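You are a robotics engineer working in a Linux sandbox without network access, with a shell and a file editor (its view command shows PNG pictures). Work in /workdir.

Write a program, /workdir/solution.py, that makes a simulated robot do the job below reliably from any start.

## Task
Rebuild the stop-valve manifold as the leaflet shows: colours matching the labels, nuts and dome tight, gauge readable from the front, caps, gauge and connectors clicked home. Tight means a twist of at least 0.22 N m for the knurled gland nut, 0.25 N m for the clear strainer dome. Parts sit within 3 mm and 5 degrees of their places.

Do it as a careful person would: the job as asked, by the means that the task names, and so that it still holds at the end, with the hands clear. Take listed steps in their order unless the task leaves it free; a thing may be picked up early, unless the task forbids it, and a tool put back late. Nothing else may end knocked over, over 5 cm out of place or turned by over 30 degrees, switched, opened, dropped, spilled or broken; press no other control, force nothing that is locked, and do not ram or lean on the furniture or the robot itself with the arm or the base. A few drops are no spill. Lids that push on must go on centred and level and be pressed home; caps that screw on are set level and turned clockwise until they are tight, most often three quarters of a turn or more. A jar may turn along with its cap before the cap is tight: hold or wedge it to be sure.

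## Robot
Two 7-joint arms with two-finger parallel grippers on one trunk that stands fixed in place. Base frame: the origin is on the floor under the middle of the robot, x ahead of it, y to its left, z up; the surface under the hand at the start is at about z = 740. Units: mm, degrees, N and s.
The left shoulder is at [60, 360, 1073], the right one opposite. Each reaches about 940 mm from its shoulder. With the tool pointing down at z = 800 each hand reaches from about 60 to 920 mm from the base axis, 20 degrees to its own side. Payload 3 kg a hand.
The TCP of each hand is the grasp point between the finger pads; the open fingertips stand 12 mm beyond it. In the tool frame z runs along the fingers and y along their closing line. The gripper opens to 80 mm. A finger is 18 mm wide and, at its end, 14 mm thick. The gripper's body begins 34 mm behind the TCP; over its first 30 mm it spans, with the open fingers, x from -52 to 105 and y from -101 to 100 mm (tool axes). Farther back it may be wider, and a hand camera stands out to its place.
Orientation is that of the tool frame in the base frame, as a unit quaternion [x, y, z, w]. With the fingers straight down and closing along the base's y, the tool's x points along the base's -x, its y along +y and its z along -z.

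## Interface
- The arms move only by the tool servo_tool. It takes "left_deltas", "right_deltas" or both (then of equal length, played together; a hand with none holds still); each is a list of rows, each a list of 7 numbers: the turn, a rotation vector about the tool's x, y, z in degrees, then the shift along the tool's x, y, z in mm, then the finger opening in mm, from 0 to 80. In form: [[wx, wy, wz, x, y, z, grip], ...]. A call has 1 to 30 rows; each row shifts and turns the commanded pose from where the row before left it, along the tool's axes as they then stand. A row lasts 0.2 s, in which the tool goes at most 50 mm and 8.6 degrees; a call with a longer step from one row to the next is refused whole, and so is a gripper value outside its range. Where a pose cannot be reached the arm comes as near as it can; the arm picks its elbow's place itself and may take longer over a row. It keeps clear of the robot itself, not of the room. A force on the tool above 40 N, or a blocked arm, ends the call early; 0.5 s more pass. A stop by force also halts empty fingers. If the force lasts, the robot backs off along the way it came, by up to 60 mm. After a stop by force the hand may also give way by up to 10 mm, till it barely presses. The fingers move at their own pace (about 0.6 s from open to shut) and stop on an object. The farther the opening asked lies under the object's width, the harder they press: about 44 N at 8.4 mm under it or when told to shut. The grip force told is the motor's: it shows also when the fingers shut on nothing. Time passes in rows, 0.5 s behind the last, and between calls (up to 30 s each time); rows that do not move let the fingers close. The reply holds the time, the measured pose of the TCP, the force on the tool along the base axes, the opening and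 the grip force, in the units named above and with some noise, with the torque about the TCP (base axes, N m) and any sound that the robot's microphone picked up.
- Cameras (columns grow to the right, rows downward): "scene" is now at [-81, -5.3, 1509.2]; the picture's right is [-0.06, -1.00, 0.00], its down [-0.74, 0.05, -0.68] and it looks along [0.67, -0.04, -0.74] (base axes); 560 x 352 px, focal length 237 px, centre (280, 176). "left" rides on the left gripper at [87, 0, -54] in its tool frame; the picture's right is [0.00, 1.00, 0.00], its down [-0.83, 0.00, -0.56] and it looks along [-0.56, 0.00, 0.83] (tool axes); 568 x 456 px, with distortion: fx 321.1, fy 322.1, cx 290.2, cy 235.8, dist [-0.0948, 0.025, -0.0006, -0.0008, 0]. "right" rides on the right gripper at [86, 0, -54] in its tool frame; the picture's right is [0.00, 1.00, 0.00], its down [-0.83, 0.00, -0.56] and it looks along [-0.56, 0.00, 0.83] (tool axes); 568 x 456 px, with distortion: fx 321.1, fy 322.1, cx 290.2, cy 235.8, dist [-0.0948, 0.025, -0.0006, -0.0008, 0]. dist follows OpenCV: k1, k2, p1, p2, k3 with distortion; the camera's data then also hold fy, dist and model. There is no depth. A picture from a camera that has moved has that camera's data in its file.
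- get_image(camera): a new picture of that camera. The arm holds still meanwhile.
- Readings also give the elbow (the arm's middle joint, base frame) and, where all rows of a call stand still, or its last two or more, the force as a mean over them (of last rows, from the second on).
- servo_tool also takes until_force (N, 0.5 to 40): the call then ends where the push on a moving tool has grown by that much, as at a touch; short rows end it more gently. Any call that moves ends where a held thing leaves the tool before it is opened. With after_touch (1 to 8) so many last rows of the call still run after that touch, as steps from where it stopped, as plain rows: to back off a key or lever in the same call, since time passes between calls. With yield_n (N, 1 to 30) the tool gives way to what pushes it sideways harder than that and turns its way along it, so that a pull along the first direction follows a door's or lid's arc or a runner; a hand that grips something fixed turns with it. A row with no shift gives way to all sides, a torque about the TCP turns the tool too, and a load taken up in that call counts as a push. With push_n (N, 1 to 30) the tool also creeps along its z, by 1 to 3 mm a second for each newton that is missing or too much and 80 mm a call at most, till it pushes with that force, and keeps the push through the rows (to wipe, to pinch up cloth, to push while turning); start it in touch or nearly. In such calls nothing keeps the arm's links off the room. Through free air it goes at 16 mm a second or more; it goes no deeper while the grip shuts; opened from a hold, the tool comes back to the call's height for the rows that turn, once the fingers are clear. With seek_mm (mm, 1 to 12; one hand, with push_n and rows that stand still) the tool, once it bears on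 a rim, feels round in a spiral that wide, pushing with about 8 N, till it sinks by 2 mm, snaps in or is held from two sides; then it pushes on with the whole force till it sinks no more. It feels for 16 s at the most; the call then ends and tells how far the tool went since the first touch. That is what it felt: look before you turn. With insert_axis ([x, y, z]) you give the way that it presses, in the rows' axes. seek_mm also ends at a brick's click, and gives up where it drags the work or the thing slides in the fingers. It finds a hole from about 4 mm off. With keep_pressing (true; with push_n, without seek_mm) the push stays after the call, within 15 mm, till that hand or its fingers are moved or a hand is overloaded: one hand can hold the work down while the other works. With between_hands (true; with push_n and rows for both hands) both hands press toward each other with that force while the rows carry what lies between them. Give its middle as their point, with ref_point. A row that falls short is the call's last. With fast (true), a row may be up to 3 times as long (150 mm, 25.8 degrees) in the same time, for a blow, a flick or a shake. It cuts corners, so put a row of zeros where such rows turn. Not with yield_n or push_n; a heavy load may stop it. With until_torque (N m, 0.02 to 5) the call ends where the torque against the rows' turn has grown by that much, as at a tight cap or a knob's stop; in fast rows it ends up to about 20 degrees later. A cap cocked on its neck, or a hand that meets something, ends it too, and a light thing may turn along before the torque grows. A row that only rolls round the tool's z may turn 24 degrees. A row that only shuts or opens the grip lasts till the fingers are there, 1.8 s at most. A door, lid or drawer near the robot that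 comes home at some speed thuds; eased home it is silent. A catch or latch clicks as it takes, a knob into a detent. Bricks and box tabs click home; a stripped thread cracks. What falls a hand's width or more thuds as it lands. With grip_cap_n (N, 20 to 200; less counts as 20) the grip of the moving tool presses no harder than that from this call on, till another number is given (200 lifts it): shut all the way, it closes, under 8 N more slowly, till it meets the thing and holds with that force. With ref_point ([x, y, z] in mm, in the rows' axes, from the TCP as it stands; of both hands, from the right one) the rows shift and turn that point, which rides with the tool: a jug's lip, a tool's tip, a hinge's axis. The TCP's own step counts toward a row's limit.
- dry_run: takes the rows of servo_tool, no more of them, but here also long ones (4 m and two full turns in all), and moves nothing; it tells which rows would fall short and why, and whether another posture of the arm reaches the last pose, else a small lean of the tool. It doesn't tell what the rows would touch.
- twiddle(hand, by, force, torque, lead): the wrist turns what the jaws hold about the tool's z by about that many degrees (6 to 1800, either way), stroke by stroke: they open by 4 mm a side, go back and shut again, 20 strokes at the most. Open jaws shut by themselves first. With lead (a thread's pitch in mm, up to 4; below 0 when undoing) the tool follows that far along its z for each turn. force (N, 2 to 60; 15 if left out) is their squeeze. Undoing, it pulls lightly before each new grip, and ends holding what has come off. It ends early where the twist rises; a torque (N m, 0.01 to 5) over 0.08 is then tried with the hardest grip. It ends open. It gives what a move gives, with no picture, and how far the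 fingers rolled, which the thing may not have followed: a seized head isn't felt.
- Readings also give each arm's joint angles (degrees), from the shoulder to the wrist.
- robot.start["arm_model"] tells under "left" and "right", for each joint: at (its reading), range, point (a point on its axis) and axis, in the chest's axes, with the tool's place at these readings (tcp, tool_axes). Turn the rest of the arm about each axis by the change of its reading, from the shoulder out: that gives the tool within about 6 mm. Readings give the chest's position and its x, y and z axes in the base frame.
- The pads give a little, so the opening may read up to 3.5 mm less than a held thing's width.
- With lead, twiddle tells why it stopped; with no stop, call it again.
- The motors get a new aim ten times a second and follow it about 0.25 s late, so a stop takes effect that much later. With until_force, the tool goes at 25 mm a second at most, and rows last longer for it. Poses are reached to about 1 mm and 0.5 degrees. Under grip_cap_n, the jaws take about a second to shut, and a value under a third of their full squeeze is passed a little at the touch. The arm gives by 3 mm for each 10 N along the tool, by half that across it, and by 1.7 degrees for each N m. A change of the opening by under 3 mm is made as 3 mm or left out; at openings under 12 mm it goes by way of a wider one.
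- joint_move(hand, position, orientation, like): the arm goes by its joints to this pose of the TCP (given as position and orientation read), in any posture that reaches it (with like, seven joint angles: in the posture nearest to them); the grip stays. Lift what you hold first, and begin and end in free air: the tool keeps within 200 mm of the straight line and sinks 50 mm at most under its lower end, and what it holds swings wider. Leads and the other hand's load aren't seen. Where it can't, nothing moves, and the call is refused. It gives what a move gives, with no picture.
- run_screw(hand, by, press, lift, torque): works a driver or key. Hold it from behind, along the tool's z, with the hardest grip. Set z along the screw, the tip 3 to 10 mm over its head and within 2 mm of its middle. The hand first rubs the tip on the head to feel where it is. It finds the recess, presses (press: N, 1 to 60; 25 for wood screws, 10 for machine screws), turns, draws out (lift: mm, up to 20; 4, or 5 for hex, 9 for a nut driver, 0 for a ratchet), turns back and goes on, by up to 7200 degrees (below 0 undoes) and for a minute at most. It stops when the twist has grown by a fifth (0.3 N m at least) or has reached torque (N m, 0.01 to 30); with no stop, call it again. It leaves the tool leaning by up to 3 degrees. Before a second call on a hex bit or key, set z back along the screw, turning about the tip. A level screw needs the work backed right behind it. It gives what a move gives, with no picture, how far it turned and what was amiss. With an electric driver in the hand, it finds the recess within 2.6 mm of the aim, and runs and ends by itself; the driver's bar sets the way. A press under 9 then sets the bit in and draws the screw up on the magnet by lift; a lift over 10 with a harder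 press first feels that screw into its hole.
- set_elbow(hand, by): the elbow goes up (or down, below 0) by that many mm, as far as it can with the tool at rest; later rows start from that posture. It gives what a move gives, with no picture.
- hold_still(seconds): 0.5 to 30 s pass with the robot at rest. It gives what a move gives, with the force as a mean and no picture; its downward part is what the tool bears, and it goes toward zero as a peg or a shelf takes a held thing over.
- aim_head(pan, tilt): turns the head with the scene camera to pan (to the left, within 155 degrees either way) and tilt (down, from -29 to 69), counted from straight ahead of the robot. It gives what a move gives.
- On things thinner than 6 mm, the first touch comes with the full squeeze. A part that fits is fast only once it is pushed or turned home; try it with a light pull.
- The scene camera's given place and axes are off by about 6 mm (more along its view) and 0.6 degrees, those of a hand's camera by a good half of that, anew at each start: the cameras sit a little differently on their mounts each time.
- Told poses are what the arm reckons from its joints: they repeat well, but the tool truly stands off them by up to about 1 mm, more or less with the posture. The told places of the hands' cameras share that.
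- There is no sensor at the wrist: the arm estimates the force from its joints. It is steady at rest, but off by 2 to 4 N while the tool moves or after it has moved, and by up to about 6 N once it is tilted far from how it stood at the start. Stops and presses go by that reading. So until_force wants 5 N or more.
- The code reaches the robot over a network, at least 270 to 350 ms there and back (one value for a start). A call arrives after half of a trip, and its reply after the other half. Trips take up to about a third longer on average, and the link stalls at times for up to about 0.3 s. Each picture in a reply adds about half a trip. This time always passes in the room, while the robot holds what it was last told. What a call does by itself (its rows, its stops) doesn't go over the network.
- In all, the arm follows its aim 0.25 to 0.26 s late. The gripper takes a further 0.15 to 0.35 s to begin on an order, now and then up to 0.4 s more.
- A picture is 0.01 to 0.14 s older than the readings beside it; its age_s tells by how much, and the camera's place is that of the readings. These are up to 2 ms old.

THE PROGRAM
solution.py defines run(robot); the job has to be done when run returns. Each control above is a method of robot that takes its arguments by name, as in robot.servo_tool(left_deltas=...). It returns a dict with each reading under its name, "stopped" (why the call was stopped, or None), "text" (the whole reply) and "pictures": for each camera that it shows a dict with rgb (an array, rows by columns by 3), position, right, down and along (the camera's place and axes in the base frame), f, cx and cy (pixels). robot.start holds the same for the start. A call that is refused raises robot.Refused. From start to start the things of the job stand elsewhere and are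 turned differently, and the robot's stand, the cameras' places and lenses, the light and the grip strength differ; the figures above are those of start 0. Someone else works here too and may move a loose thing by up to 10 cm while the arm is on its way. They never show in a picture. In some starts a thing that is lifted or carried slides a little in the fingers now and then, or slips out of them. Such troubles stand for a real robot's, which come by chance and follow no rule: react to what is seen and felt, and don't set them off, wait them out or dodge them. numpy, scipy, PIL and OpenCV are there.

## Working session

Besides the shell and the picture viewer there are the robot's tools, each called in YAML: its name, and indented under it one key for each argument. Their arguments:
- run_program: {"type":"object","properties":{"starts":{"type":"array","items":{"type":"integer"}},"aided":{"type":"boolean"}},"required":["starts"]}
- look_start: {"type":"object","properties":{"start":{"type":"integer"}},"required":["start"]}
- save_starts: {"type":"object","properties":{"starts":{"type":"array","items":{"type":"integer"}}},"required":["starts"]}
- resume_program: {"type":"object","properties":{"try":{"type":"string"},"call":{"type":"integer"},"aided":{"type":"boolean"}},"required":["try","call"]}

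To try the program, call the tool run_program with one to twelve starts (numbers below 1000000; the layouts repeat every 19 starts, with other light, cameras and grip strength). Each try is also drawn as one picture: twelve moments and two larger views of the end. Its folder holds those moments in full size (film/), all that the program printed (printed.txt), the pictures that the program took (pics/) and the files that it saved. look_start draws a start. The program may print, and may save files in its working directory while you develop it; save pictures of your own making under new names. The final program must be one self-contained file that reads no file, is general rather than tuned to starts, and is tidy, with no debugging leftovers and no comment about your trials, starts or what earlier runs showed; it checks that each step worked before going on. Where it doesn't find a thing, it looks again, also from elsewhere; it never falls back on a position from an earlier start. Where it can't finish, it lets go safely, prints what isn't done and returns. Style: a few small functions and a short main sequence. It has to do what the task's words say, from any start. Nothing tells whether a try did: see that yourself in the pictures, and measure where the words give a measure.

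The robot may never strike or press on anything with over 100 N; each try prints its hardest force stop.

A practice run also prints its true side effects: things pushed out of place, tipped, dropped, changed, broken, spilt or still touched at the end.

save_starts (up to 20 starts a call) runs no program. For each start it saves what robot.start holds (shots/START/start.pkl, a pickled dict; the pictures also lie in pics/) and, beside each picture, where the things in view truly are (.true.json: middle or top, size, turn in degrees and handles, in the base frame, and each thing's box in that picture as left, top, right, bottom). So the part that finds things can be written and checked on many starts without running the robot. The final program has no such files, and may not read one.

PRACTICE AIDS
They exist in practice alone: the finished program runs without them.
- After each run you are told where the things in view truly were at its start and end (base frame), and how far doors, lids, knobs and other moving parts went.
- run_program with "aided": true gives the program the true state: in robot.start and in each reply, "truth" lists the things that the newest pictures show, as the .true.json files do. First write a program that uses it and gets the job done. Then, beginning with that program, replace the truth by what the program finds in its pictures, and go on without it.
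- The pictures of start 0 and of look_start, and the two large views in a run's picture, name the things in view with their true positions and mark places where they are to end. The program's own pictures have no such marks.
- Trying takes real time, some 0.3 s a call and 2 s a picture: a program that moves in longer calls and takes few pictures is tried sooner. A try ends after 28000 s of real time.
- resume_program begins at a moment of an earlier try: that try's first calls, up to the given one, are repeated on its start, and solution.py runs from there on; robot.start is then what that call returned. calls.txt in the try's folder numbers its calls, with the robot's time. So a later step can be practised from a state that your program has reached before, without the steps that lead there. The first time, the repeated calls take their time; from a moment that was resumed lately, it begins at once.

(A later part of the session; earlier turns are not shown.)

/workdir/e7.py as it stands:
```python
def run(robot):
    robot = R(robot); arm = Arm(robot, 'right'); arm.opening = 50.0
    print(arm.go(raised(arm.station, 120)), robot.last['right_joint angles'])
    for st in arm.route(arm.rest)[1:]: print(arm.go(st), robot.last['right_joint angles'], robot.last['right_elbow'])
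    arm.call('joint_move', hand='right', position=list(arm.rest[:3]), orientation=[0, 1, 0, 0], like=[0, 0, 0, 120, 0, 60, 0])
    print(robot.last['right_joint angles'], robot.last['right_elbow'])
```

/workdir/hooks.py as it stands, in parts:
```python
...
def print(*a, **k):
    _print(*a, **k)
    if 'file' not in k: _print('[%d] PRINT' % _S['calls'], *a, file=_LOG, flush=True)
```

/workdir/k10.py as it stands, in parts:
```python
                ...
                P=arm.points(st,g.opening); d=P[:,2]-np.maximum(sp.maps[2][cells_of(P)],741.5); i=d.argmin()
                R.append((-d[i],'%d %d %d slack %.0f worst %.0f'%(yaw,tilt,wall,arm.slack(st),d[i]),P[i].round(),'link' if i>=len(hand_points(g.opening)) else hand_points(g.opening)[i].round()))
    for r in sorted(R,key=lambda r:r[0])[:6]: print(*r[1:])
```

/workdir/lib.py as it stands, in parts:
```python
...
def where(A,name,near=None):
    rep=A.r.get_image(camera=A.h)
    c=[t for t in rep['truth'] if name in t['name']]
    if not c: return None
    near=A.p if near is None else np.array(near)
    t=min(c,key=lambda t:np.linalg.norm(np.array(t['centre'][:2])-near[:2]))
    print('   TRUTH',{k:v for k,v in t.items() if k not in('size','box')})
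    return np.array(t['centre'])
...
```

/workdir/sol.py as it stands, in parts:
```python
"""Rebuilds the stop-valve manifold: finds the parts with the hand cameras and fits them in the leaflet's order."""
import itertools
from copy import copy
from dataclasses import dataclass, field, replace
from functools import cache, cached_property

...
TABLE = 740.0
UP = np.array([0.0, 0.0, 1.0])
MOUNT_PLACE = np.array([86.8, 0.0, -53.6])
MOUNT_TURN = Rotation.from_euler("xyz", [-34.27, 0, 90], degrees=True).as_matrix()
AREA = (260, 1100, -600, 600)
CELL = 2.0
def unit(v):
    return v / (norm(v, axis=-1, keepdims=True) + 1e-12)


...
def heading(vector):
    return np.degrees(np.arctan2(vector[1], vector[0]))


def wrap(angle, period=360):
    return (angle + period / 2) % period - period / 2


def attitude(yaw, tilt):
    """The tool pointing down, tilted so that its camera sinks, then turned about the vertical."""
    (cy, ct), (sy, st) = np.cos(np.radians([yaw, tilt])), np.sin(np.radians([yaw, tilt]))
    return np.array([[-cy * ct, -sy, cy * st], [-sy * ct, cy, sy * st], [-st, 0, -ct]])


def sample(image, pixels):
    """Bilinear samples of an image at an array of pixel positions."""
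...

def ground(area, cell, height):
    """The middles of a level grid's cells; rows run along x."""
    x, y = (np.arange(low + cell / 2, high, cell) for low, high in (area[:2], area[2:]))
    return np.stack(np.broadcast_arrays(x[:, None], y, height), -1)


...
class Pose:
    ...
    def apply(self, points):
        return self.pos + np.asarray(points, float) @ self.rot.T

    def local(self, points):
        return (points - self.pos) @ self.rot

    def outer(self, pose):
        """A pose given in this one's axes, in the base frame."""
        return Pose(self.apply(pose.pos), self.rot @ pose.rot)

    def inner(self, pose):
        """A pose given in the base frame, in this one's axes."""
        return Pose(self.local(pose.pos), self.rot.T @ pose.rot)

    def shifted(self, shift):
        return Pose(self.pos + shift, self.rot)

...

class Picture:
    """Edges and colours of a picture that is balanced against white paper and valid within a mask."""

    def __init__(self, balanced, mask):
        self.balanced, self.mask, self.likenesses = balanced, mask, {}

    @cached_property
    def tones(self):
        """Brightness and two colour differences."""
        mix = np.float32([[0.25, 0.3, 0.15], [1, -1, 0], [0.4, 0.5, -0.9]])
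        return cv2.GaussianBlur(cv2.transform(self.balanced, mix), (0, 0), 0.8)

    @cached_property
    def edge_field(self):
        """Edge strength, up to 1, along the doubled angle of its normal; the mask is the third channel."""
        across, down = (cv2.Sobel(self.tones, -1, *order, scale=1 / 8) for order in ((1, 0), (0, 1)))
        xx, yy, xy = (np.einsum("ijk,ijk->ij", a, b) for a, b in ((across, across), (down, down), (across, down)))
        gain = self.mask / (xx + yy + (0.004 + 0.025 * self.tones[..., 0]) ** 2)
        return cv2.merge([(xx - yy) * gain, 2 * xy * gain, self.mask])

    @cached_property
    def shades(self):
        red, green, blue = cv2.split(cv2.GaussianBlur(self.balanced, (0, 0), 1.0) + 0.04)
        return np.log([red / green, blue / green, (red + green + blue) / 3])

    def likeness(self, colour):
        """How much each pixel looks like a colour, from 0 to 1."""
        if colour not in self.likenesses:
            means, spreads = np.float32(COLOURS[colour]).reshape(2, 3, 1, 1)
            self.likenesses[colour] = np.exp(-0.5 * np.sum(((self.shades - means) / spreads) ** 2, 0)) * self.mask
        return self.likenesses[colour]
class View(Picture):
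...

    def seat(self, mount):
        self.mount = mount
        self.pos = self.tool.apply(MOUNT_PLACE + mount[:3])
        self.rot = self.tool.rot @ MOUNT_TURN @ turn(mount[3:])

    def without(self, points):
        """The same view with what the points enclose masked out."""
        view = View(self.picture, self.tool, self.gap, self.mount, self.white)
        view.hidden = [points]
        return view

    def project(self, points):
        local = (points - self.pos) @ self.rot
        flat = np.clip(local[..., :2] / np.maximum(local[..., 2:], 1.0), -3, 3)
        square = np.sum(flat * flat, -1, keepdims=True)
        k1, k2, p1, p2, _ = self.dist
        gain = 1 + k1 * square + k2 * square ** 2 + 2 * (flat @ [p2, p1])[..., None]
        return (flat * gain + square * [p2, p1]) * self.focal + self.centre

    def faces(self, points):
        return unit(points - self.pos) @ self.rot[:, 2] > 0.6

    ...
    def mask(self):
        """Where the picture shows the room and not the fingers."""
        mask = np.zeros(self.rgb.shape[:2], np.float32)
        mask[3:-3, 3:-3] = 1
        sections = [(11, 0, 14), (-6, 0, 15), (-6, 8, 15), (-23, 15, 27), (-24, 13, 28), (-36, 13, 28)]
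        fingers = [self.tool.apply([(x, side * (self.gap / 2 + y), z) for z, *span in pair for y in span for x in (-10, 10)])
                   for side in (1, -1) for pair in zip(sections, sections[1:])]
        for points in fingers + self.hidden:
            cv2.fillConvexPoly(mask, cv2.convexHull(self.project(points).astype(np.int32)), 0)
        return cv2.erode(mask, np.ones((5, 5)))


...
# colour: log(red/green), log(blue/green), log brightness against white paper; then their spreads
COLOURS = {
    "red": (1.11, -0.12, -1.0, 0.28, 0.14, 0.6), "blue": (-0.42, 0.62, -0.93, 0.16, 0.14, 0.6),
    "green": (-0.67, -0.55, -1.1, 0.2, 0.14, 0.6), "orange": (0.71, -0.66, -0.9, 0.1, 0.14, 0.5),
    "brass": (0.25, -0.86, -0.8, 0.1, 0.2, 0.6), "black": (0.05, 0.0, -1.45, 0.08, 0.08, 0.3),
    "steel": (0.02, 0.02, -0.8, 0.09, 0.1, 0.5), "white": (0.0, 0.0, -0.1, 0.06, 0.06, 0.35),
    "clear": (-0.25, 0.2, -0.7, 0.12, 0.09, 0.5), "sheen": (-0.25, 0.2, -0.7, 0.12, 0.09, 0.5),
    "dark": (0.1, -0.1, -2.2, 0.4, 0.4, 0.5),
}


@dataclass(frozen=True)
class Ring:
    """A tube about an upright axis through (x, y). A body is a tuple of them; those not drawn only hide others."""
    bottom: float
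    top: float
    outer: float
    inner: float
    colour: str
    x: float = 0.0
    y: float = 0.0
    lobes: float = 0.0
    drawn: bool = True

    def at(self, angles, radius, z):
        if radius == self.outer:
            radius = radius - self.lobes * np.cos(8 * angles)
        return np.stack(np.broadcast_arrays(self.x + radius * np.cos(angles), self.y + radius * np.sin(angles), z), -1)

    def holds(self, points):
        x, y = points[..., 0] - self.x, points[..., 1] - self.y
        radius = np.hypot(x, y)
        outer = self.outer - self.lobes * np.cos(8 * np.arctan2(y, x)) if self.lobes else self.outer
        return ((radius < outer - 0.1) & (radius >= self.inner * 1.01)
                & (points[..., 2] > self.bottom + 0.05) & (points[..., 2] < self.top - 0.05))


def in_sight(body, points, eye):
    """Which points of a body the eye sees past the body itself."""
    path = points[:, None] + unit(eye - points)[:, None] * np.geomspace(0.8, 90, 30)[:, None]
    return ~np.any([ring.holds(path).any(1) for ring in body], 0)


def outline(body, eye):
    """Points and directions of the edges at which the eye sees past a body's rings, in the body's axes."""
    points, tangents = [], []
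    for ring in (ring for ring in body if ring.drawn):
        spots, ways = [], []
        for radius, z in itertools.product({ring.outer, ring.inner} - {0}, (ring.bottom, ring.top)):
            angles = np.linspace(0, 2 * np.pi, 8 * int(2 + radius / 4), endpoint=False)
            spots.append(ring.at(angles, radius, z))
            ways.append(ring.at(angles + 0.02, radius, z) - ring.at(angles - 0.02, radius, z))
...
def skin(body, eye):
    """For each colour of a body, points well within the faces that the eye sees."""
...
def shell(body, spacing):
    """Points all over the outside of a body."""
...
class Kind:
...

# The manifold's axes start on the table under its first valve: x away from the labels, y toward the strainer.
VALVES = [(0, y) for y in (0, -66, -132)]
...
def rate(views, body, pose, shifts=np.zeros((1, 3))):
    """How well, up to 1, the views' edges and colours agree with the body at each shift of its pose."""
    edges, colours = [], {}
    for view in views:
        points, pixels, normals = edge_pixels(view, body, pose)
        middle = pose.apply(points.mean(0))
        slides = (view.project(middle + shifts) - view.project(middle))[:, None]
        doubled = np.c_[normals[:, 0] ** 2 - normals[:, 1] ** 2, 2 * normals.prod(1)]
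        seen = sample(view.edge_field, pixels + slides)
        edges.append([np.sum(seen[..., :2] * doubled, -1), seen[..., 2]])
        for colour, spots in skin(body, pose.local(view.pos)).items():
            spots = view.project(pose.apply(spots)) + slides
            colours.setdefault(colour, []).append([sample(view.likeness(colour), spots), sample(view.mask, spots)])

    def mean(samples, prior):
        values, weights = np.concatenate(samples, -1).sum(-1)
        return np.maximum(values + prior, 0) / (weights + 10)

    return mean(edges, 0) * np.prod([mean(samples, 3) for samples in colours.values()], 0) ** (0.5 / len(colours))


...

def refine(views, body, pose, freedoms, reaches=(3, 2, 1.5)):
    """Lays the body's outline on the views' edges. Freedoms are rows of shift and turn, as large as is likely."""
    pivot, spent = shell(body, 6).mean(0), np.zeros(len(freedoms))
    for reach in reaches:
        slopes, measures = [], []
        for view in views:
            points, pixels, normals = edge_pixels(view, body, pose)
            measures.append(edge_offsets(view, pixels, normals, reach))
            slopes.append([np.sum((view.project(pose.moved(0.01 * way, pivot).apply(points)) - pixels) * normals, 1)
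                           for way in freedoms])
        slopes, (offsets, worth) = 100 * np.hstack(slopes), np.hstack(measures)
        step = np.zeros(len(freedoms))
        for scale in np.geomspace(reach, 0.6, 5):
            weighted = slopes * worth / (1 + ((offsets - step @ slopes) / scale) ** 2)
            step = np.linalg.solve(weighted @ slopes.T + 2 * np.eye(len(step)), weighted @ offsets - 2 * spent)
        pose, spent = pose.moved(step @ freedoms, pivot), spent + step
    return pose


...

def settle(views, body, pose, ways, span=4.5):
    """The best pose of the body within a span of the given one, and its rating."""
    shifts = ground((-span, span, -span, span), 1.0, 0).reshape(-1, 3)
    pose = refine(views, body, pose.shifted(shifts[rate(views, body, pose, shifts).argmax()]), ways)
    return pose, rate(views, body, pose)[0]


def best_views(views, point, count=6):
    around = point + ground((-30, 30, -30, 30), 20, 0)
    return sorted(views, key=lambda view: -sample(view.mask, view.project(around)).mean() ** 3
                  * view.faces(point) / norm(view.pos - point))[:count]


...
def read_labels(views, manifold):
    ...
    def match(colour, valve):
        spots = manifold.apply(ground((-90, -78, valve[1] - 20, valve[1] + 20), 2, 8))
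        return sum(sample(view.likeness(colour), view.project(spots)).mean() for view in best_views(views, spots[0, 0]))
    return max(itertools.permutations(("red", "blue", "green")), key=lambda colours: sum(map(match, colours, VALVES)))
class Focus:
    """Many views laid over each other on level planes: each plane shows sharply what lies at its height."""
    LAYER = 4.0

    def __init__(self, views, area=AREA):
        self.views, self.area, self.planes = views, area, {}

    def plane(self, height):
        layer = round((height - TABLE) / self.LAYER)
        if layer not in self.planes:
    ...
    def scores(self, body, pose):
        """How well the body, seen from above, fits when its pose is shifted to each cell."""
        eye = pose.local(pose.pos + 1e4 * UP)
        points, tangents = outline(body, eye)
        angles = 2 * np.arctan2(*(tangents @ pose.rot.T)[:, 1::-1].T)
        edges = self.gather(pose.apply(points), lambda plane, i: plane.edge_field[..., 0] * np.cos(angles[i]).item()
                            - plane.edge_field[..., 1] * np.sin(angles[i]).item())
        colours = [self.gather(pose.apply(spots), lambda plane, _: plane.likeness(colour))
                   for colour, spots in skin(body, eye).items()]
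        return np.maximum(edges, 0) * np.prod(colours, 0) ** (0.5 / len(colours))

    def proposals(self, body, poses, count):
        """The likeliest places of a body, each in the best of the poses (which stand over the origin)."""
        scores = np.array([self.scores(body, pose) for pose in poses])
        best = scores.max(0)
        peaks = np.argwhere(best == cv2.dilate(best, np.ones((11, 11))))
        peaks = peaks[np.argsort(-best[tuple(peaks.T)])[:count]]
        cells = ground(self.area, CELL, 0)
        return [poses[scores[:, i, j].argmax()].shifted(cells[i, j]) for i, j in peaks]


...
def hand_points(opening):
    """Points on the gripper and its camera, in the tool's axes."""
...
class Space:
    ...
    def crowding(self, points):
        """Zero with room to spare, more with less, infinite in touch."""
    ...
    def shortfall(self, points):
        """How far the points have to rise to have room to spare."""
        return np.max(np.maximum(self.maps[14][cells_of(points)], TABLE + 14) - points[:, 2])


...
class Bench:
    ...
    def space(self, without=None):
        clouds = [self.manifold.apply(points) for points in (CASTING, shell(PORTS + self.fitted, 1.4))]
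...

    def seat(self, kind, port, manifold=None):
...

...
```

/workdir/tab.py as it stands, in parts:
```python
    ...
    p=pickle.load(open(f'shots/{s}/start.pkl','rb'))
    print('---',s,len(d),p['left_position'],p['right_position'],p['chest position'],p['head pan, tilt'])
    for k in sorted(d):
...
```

```bash
cd /workdir && cp -r src src_v1 && python3 - <<'X'
s=open('src/b_view.py').read()
i=s.index('class Picture:'); j=s.index('    def seat(self, mount):')
s=s[:i]+'''def tones_of(balanced):
    """Brightness and two colour differences of a picture that is balanced against white paper."""
    mix = np.float32([[0.25, 0.3, 0.15], [1, -1, 0], [0.4, 0.5, -0.9]])
    return cv2.GaussianBlur(cv2.transform(balanced, mix), (0, 0), 0.8)


def edges_of(tones, mask):
    """Edge strength, up to 1, along the doubled angle of the edge's normal."""
    across, down = (cv2.Sobel(tones, -1, *order, scale=1 / 8) for order in ((1, 0), (0, 1)))
    xx, yy, xy = (np.einsum("ijk,ijk->ij", a, b) for a, b in ((across, across), (down, down), (across, down)))
    gain = mask / (xx + yy + (0.004 + 0.025 * tones[..., 0]) ** 2)
    return cv2.merge([(xx - yy) * gain, 2 * xy * gain])


def shades_of(balanced):
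    red, green, blue = cv2.split(cv2.GaussianBlur(balanced, (0, 0), 1.0) + 0.04)
    return np.log(cv2.merge([red / green, blue / green, (red + green + blue) / 3]))


def likeness(shades, colour):
    """How much shades look like a colour, from 0 to 1."""
    means, spreads = np.float32(COLOURS[colour]).reshape(2, 3)
    return np.exp(np.square(shades - means) @ (-0.5 / spreads ** 2))


class View:
    """A hand camera's picture with the tool's pose; the mount (shift, turn) corrects the camera's seat."""

    def __init__(self, picture, tool, gap, mount, white, hidden=()):
        self.picture, self.rgb, self.tool, self.gap = picture, picture["rgb"], tool, gap
        self.white, self.hidden = white, hidden
        self.focal = np.array([picture["f"], picture["fy"]])
        self.centre = np.array([picture["cx"], picture["cy"]])
        self.dist = np.asarray(picture["dist"], float)
        self.seat(mount)

'''+s[j:]
s=s.replace('''        view = View(self.picture, self.tool, self.gap, self.mount, self.white)
        view.hidden = [points]
        return view
''','''        return View(self.picture, self.tool, self.gap, self.mount, self.white, [points])
''')
i=s.index('    @cached_property\n    def balanced'); j=s.index('    @cached_property\n    def mask(')
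s=s[:i]+'''    @cached_property
    def tones(self):
        return tones_of(np.float32(self.rgb / self.white))

    @cached_property
    def edges(self):
        return edges_of(self.tones, self.mask)

    @cached_property
    def shades(self):
        return shades_of(np.float32(self.rgb / self.white))

    @cached_property
    def masked(self):
        return np.uint8(np.dstack([self.rgb * self.mask[..., None], 255 * self.mask]))

'''+s[j:]
s=s.replace('for points in fingers + self.hidden:','for points in (*fingers, *self.hidden):')
open('src/b_view.py','w').write(s)

s=open('src/a_head.py').read()
s=s.replace('from functools import cache, cached_property','from functools import cache, cached_property, lru_cache').replace('import itertools\nfrom copy import copy\n','import itertools\n')
s=s.replace('\n\n\n\ndef ground','\n\n\ndef ground')
open('src/a_head.py','w').write(s+'\n')

s=open('src/c_shapes.py').read()
i=s.index('COLOURS = {'); j=s.index('@dataclass(frozen=True)\nclass Ring')
s=s[:i]+'''COLOURS = {
    "red": (1.02, -0.1, -1.15, 0.28, 0.14, 0.6), "blue": (-0.35, 0.59, -1.05, 0.16, 0.14, 0.6),
    "green": (-0.6, -0.52, -1.25, 0.2, 0.15, 0.6), "orange": (0.72, -0.68, -1.0, 0.1, 0.14, 0.5),
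    "brass": (0.23, -0.82, -0.82, 0.1, 0.22, 0.6), "black": (0.04, 0.0, -1.47, 0.08, 0.08, 0.32),
    "steel": (0.05, -0.03, -0.95, 0.1, 0.12, 0.55), "white": (0.0, 0.0, -0.35, 0.06, 0.07, 0.45),
    "clear": (-0.2, 0.15, -0.68, 0.1, 0.08, 0.5), "sheen": (-0.2, 0.15, -0.55, 0.08, 0.07, 0.5),
    "dark": (0.1, -0.1, -2.1, 0.3, 0.3, 0.55),
}


'''+s[j:]
i=s.index('@dataclass(frozen=True)\nclass Kind'); j=s.index("# The manifold's axes")
s=s[:i]+'''@dataclass(frozen=True)
class Kind:
    """A kind of part. Heights count from its foot, that of the seat from the table."""
    name: str
    body: tuple
    grips: tuple            # height of the pads' middle, and the part's width there
    seat: float             # where its foot ends up
    travel: float = 0.0     # the last stretch, over which it is screwed or pressed home
    screws: bool = False
    push: float = 0.0       # the force that presses it home
    period: float = 0.0     # the turn after which it looks the same, if it is not round
    wall: float = 0.0       # the radius at which it is taken, if by its wall
    reversible: bool = False

    @property
    def height(self):
        return self.body[-1].top

    @property
    def middle(self):
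        return np.array([0, 0, self.height / 2])

    @property
    def tall(self):
        return self.height > 40


def cartridge(colour):
    body = (Ring(0.8, 20.3, 9.8, 0, colour), Ring(20.3, 35, 6.8, 0, colour), Ring(35, 45.6, 4.9, 0, "brass"),
            Ring(45.6, 53.6, 3.4, 0, "brass"))
    return Kind(f"{colour} cartridge", body, ((33, 14), (46, 10)), 46)


def cap(colour):
    body = Ring(0.6, 9, 9.3, 3.8, colour), Ring(9, 12.9, 9.3, 0, colour)
    return Kind(f"{colour} cap", body, ((12, 19),), 92.5, travel=2, push=22)


NUT = Kind("gland nut", (Ring(0.8, 12, 18.5, 14.5, "brass"), Ring(12, 14.8, 18.5, 7.3, "brass")),
           ((13, 38),), 55, travel=5, screws=True)
WHEEL = Kind("handwheel", (Ring(1.5, 10.7, 21, 4.9, "black", lobes=0.7),), ((11, 44),), 80, period=45, reversible=True)
SEAL = Kind("sealing ring", (Ring(0.1, 7.9, 25.9, 19.7, "orange"),), ((12.5, 7),), 46,
            travel=15, push=8, wall=22.8, reversible=True)
STRAINER = Kind("strainer", (Ring(0, 0.2, 9.7, 0, "dark"), Ring(1, 55, 12.7, 0, "steel"), Ring(55.8, 56, 9.7, 0, "dark")),
                ((45, 26),), 46, reversible=True)
DOME = Kind("dome", (Ring(0.8, 16.1, 25.6, 23.6, "clear"), Ring(16.2, 16.5, 25.7, 23.6, "sheen"),
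                     Ring(1, 49.5, 23.4, 0, "dark", drawn=False), Ring(50, 50.3, 19.6, 0, "sheen"),
                     Ring(16.6, 53, 23.7, 23.5, "clear")), ((40, 47.5), (29, 47.5)), 54, travel=6, screws=True)
GAUGE = Kind("gauge", (Ring(0.5, 14, 6, 0, "brass"), Ring(14, 24, 8.5, 0, "brass"), Ring(24, 41.6, 19.7, 0, "steel"),
                       Ring(41.6, 42.4, 18.1, 0, "white")), ((36, 40), (42, 40)), 32, travel=5, push=28, period=360)
CONNECTOR = Kind("connector", (Ring(0.5, 14.7, 7.4, 2.7, "white"), Ring(14.7, 26.9, 11.4, 2.7, "white"),
                               Ring(26.9, 48.8, 5.5, 2.7, "white")), ((41, 12),), 24, travel=9.5, push=28)

'''+s[j:]
s+='''

def hiding(body):
    return tuple(replace(ring, drawn=False) for ring in body)

'''
open('src/c_shapes.py','w').write(s)

s=open('src/d_match.py').read()
s=s.replace('''        seen = sample(view.edge_field, pixels + slides)
        edges.append([np.sum(seen[..., :2] * doubled, -1), seen[..., 2]])
''','''        edges.append([np.sum(sample(view.edges, pixels + slides) * doubled, -1), sample(view.mask, pixels + slides)])
''').replace('''            colours.setdefault(colour, []).append([sample(view.likeness(colour), spots), sample(view.mask, spots)])
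''','''            seen = sample(view.mask, spots)
            colours.setdefault(colour, []).append([likeness(sample(view.shades, spots), colour) * seen, seen])
''').replace('''        return sum(sample(view.likeness(colour), view.project(spots)).mean() for view in best_views(views, spots[0, 0]))''',
'''        return sum(likeness(sample(view.shades, view.project(spots)), colour).mean()
                   for view in best_views(views, spots[0, 0]))''')
s=s.replace('''def settle(views, body, pose, ways, span=4.5):
    """The best pose of the body within a span of the given one, and its rating."""
    shifts = ground((-span, span, -span, span), 1.0, 0).reshape(-1, 3)
    pose = refine(views, body, pose.shifted(shifts[rate(views, body, pose, shifts).argmax()]), ways)
''','''def settle(views, body, pose, ways, span=4.5, reaches=(3, 2, 1.5)):
    """The best pose of the body within a span of the given one, and its rating."""
    shifts = ground((-span, span, -span, span), 1.0, 0).reshape(-1, 3)
    pose = refine(views, body, pose.shifted(shifts[rate(views, body, pose, shifts).argmax()]), ways, reaches)
''').replace('def refine(views, body, pose, freedoms, reaches=(3, 2, 1.5)):','def refine(views, body, pose, ways, reaches):').replace('Freedoms are rows of shift and turn, as large as is likely.','Ways are rows of shift and turn, as large as is likely.').replace('np.zeros(len(freedoms))','np.zeros(len(ways))').replace('for way in freedoms]','for way in ways]').replace('step @ freedoms','step @ ways')
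open('src/d_match.py','w').write(s)
X
cat > src/d_search.py <<'X'


class Focus:
    """Many views laid over each other on level planes: each plane shows sharply what lies at its height."""
    LAYER = 4.0

    def __init__(self, views, area=AREA):
        self.views, self.area, self.planes = views, area, {}

    def plane(self, layer):
        """The edges and shades of a plane."""
        if layer not in self.planes:
            coarse = ground(self.area, 5 * CELL, TABLE + layer * self.LAYER)
            total = 1e-6
            for view in self.views:
                weight = np.clip(unit(view.pos - coarse)[..., 2:], 0, 1) ** 6 * view.faces(coarse)[..., None]
                fine = cv2.resize(np.float32(np.dstack([view.project(coarse), weight])), None, fx=5, fy=5)
                seen = cv2.remap(view.masked, fine[..., :2].copy(), None, cv2.INTER_LINEAR)
                total = total + seen * fine[..., 2:] / np.float32([*view.white, 255])
            balanced = total[..., :3] / total[..., 3:]
            self.planes[layer] = edges_of(tones_of(balanced), total[..., 3] > 0.01), shades_of(balanced)
        return self.planes[layer]

    def gather(self, points, maps):
        """The mean, for each cell as the origin, of what maps(layer, index) holds at the points."""
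        cells = np.round((points - TABLE * UP) / (-CELL, -CELL, self.LAYER)).astype(int)
        return sum(np.roll(maps(layer, i), (x, y), (0, 1)) for i, (x, y, layer) in enumerate(cells)) / len(cells)

    def scores(self, body, pose, colour_map):
        """How well the body, seen from above, fits when its pose is shifted to each cell."""
        eye = pose.local(pose.pos + 1e4 * UP)
        points, tangents = outline(body, eye)
        x, y, _ = (tangents @ pose.rot.T).T
        doubled = np.float32([x * x - y * y, -2 * x * y]).T
        edges = self.gather(pose.apply(points), lambda layer, i: cv2.transform(self.plane(layer)[0], doubled[i:i + 1]))
        colours = [self.gather(pose.apply(spots), lambda layer, _: colour_map(layer, colour))
                   for colour, spots in skin(body, eye).items()]
        return np.maximum(edges, 0) * np.prod(colours, 0) ** (0.5 / len(colours))

    def proposals(self, body, poses, count):
        """The likeliest places of a body, each in the best of the poses (which stand over the origin)."""
        colour_map = lru_cache(40)(lambda layer, colour: likeness(self.plane(layer)[1], colour))
        best = choice = 0
        for index, pose in enumerate(poses):
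            scores = self.scores(body, pose, colour_map)
            best, choice = np.maximum(best, scores), np.where(scores > best, index, choice)
        peaks = np.argwhere(best == cv2.dilate(best, np.ones((11, 11))))
        peaks = peaks[np.argsort(-best[tuple(peaks.T)])[:count]]
        cells = ground(self.area, CELL, 0)
        return [poses[choice[i, j]].shifted(cells[i, j]) for i, j in peaks]
X
cat > src/f_arm.py <<'X'


# ---------------------------------------------------------------- arms
# A station is a pose of the tool: x, y, z, yaw and tilt. Its yaw is not wrapped, so the wrist stays in its range.

class Trouble(Exception):
    """A step did not work."""


def tool_at(station):
    return Pose(station[:3], attitude(*station[3:]))


def raised(station, rise):
    return station + (0, 0, rise, 0, 0)


def between(start, goal, stride):
    count = int(max(norm((goal - start)[:3]) / stride, norm((goal - start)[3:]) / 7.5)) + 1
    return np.linspace(start, goal, count + 1)[1:]


class Arm:
    STILL = [0] * 6
    BALL = np.array([(0, 0, -1), *(attitude(yaw, tilt)[:, 2] for tilt in (40, 75) for yaw in range(0, 360, 40))])

    def __init__(self, robot, hand):
        self.robot, self.hand, self.side = robot, hand, 1 if hand == "left" else -1
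        self.shoulder = np.array([60, 360 * self.side, 1073])
        self.rest = np.array([380.0, 540 * self.side, 1060, 0, 0])
        self.opening, self.mount, self.white, self.clicked = 80.0, np.zeros(6), None, False
        self.load = self.held = None
        self.read(robot.start)

    def read(self, reply):
        self.tool = Pose(np.array(reply[f"{self.hand}_position"], float),
                         Rotation.from_quat(reply[f"{self.hand}_orientation"]).as_matrix())
        self.gap, self.joints = reply[f"{self.hand}_finger_gap"], reply[f"{self.hand}_joint angles"]
        middle = self.middle_yaw(self.tool.pos)
        self.station = np.r_[self.tool.pos, middle + wrap(heading(self.tool.rot[:, 1]) - 90 - middle),
                             heading(-self.tool.rot[2, ::-2])]
        if self.load:
            self.load.pose = self.tool.outer(self.held)
            if "left the tool" in (reply["stopped"] or "") or self.gap < 2:
                self.load = None
                raise Trouble("it slipped out of the fingers")

    def call(self, control, **options):
        try:
            reply = getattr(self.robot, control)(**options)
        except self.robot.Refused as refusal:
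            raise Trouble(f"{control} was refused: {refusal}")
        self.clicked |= any(line.startswith("heard") and ("snap" in line or "click" in line)
                            for line in reply["text"].splitlines())
        return reply

    def servo(self, rows, **options):
        """Plays rows of turn and shift; returns why it stopped short, if it did."""
        reply = self.call("servo_tool", **{f"{self.hand}_deltas": [[*map(float, row), self.opening] for row in rows]},
                          **options)
        self.read(reply)
        return reply["stopped"]

    def follow(self, stations, **options):
        tools = [self.tool, *map(tool_at, stations)]
        steps = [before.inner(after) for before, after in zip(tools, tools[1:])]
        rows = [[*Rotation.from_matrix(step.rot).as_rotvec(degrees=True), *step.pos] for step in steps]
        return self.servo(rows + [self.STILL], **options)

    def go(self, goal, stride=45.0, within=2.0, **options):
        """Goes straight to a station; returns why it stopped short, if it did."""
        for _ in range(3 + len(between(self.station, goal, stride)) // 29):
            stopped = self.follow(between(self.station, goal, stride)[:29], **options)
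            if stopped or norm((self.station - goal) * (1, 1, 1, 1.5, 1.5)) < within:
                return stopped
        return "out of reach"

    def move(self, goal, stride=45.0, within=2.0, **options):
        stopped = self.go(goal, stride, within, **options)
        if stopped:
            raise Trouble(f"the {self.hand} arm stopped: {stopped}")

    def sink(self, station, force):
        """Goes down slowly, to a little under a station, till it pushes with a force."""
        goal = raised(station, -3 - 0.35 * force)
        self.follow(between(self.station, goal, max(1.4, norm(self.station - goal) / 28)), until_force=force)

    def grip(self, opening):
        if opening != self.opening:
            self.opening, self.load = float(opening), None
            self.servo([self.STILL])

    def withdraw(self):
        """Lets go of what the fingers hold, and rises."""
        if self.opening == 0 and self.gap > 2:
            self.grip(self.gap + 10)
        self.go(raised(self.station, 55), 20, within=12)

    def look(self):
        picture = self.call("get_image", camera=self.hand)["pictures"][self.hand]
        return View(picture, self.tool, self.gap, self.mount, self.white)

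    @property
    def twisted(self):
        """Whether the elbow has wandered far from its place on top."""
        return abs(self.joints[2]) > 55

    def untwist(self):
        self.read(self.call("joint_move", hand=self.hand, position=self.rest[:3].tolist(), orientation=[0, 1, 0, 0],
                            like=[0, 0, 0, 120, 0, 60, 0]))

    def middle_yaw(self, point):
        return heading(point[:3] - self.shoulder) - 45 * self.side

    def yaws(self, point, first=0.0, period=15):
        """The yaws, a period apart, that the wrist can take at a point."""
        middle = self.middle_yaw(point)
        yaws = middle + wrap(np.arange(first, first + 359, period) - middle)
        return yaws[np.abs(yaws - middle) < 152]

    def limb(self, tool):
        """The last joint, the wrist and the way from there to the elbow, with the elbow on top."""
        along = tool.rot[:, 2]
        last = tool.pos - 207 * along
        out = last - self.shoulder
        wrist = last - 88 * unit(out - along * (out @ along))
        span, back = norm(self.shoulder - wrist), unit(self.shoulder - wrist)
        bend = np.arccos(min(1, (392 ** 2 + span ** 2 - 326 ** 2) / (2 * 392 * span)))
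        return last, wrist, np.cos(bend) * back + np.sin(bend) * unit(UP - back * back[2])

    def slack(self, station):
        """How many millimetres or degrees the arm is from the ends of its reach and the wrist's ranges."""
        tool = tool_at(station)
        _, wrist, forearm = self.limb(tool)
        span = norm(wrist - self.shoulder)
        x, y, z = unit(forearm + 0.21 * UP) @ tool.rot
        nominal = self.middle_yaw(station) - station[3]
        roll = nominal + wrap(heading((x, y)) - 45 * self.side - nominal)
        return min(719 - span, span - 230, 280 + self.side * station[1], 154 - abs(roll), heading((-z, np.hypot(x, y))) - 15)

    def points(self, station, opening):
        """Points on the hand and on the underside of the wrist and the forearm."""
        tool = tool_at(station)
        last, wrist, forearm = self.limb(tool)
        across = unit(np.array([forearm[1], -forearm[0], 0]))
        balls = [(tool.apply((0, 0, -z)), 46) for z in (130, 160, 185)] + [((last + wrist) / 2, 54), (last, 54)]
        balls += [(wrist + side * across + far * forearm, 54) for side in (-50, 0, 50) for far in (0, 50, 100, 150)]
        return np.concatenate([tool.apply(hand_points(opening)), *(centre + radius * self.BALL for centre, radius in balls)])

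    def strain(self, station, opening, space):
        """What a station costs: little when it is upright, well within reach and clear of things."""
        slack = min(self.slack(station), self.slack(raised(station, 60)))
        if slack < 1:
            return np.inf
        twist = wrap(station[3] - heading(station[:3] - self.shoulder))
        return space.crowding(self.points(station, opening)) + abs(station[4]) / 12 + 12 / (slack + 2) + abs(twist) / 150

    def route(self, goal):
        """Stations that lead to the goal; a strained arm draws in and rights the hand before it turns it."""
        if min(map(self.slack, between(self.station, goal, 30))) > min(20, self.slack(self.station), self.slack(goal)) - 1:
            return np.array([self.station, goal])
        drawn = [end * (1, 1, 1, 1, 0) for end in (self.station, goal)]
        for end in drawn:
            reach = (end[:3] - self.shoulder)[:2]
            end[:2] = self.shoulder[:2] + unit(reach) * min(norm(reach), 590)
        return np.array([self.station, *drawn, goal])

    def travel(self, goal, space):
        """Rises, crosses clear of everything, and comes down on the goal."""
        route = self.route(goal)
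        load = self.held.apply(shell(self.load.kind.body, 6)) if self.load else np.zeros((0, 3))
        stations = [route[0], *np.concatenate([between(a, b, 12) for a, b in zip(route, route[1:])])]
        route[:, 2] = np.maximum(route[:, 2], max(
            station[2] + space.shortfall(np.concatenate([self.points(station, round(self.gap)), tool_at(station).apply(load)]))
            for station in stations))
        for station in (*route, goal):
            if norm(station - self.station) > 3:
                self.move(station, 25 if self.load else 45, within=8)

    def viewpoints(self, point, space):
        """Stations, spread round a point, from which the camera looks down on it."""
        stations = []
        for yaw in self.middle_yaw(point) + np.array([-130, -65, 0, 65, 130]):
            for slope in (15, 28, 42):
                rot = attitude(yaw, slope - 34)
                station = np.r_[point - rot @ (MOUNT_PLACE + 250 * MOUNT_TURN[:, 2]), yaw, slope - 34]
                if self.slack(station) > 8 and space.crowding(self.points(station, 80)) == 0:
                    stations.append(station)
                    break
        return stations if self.station[3] < self.middle_yaw(point) else stations[::-1]
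X
python3 build.py; cat > m4.py <<'X'
from sol import *
import re
class Rb: start={'right_position':[600,-300,1000],'right_orientation':[0,1,0,0],'right_finger_gap':80,'right_joint angles':[0]*7}
arm=Arm(Rb,'right')
for l in open('runs/022_start13/log.txt'):
    a=[np.array(x.replace(',',' ').split(),float) for x in re.findall(r'\[(.*?)\]',l)]
    st=a[0]; tool=tool_at(st); _,w,f=arm.limb(tool); x,y,z=unit(f+0.21*UP)@tool.rot
    nominal=arm.middle_yaw(st)-st[3]; roll=nominal+wrap(heading((x,y))-45*arm.side-nominal)
    if st[4] or st[3]>80: print(st,a[1][4:],'model J6 %.0f J7 %.0f'%(heading((-z,np.hypot(x,y))),roll-45),'nominal %.0f'%(nominal-45),'slack %.0f'%arm.slack(st))
X
cp src/g_plan.py /tmp/g_old.py; python3 m4.py
```

```text
[ 650. -194.  960.   15.   -1.] [-4. 52.  3.] model J6 54 J7 -1 nominal 1 slack 39
[651. -62. 960.  -8.  -1.] [-3. 56. 37.] model J6 58 J7 -34 nominal 35 slack 43
[582. 167. 960.  90.   0.] [-19.  67. -36.] model J6 66 J7 45 nominal -45 slack 51
[ 651. -194.  960.   15.   -1.] [-4. 52.  3.] model J6 55 J7 -1 nominal 1 slack 40
[429. -72. 960.  13. -19.] [ 6. 65. 19.] model J6 68 J7 -17 nominal 25 slack 53
[431. -74. 960.  83. -19.] [-16.  62. -32.] model J6 65 J7 32 nominal -45 slack 50
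[433. -72. 960. 153. -19.] [-27.  36. -90.] model J6 40 J7 -275 nominal -115 slack -76
[431. -70. 960. 223. -19.] [   6.   15. -190.] model J6 20 J7 -169 nominal -185 slack 5
[ 747. -217.  960.  105.    5.] [ -5.  60. -91.] model J6 62 J7 -262 nominal -93 slack -63
[651.   1. 960. 104.   5.] [ -7.  56. -69.] model J6 58 J7 77 nominal -73 slack 32
[710. -52. 960.   0.  -6.] [ 2. 71. 24.] model J6 72 J7 -24 nominal 25 slack 57
[734. -88. 960.  69.  -6.] [-11.  71. -41.] model J6 71 J7 44 nominal -47 slack 56
[ 748. -103.  960.  135.    5.] [ -12.   68. -109.] model J6 69 J7 -242 nominal -115 slack -43
```

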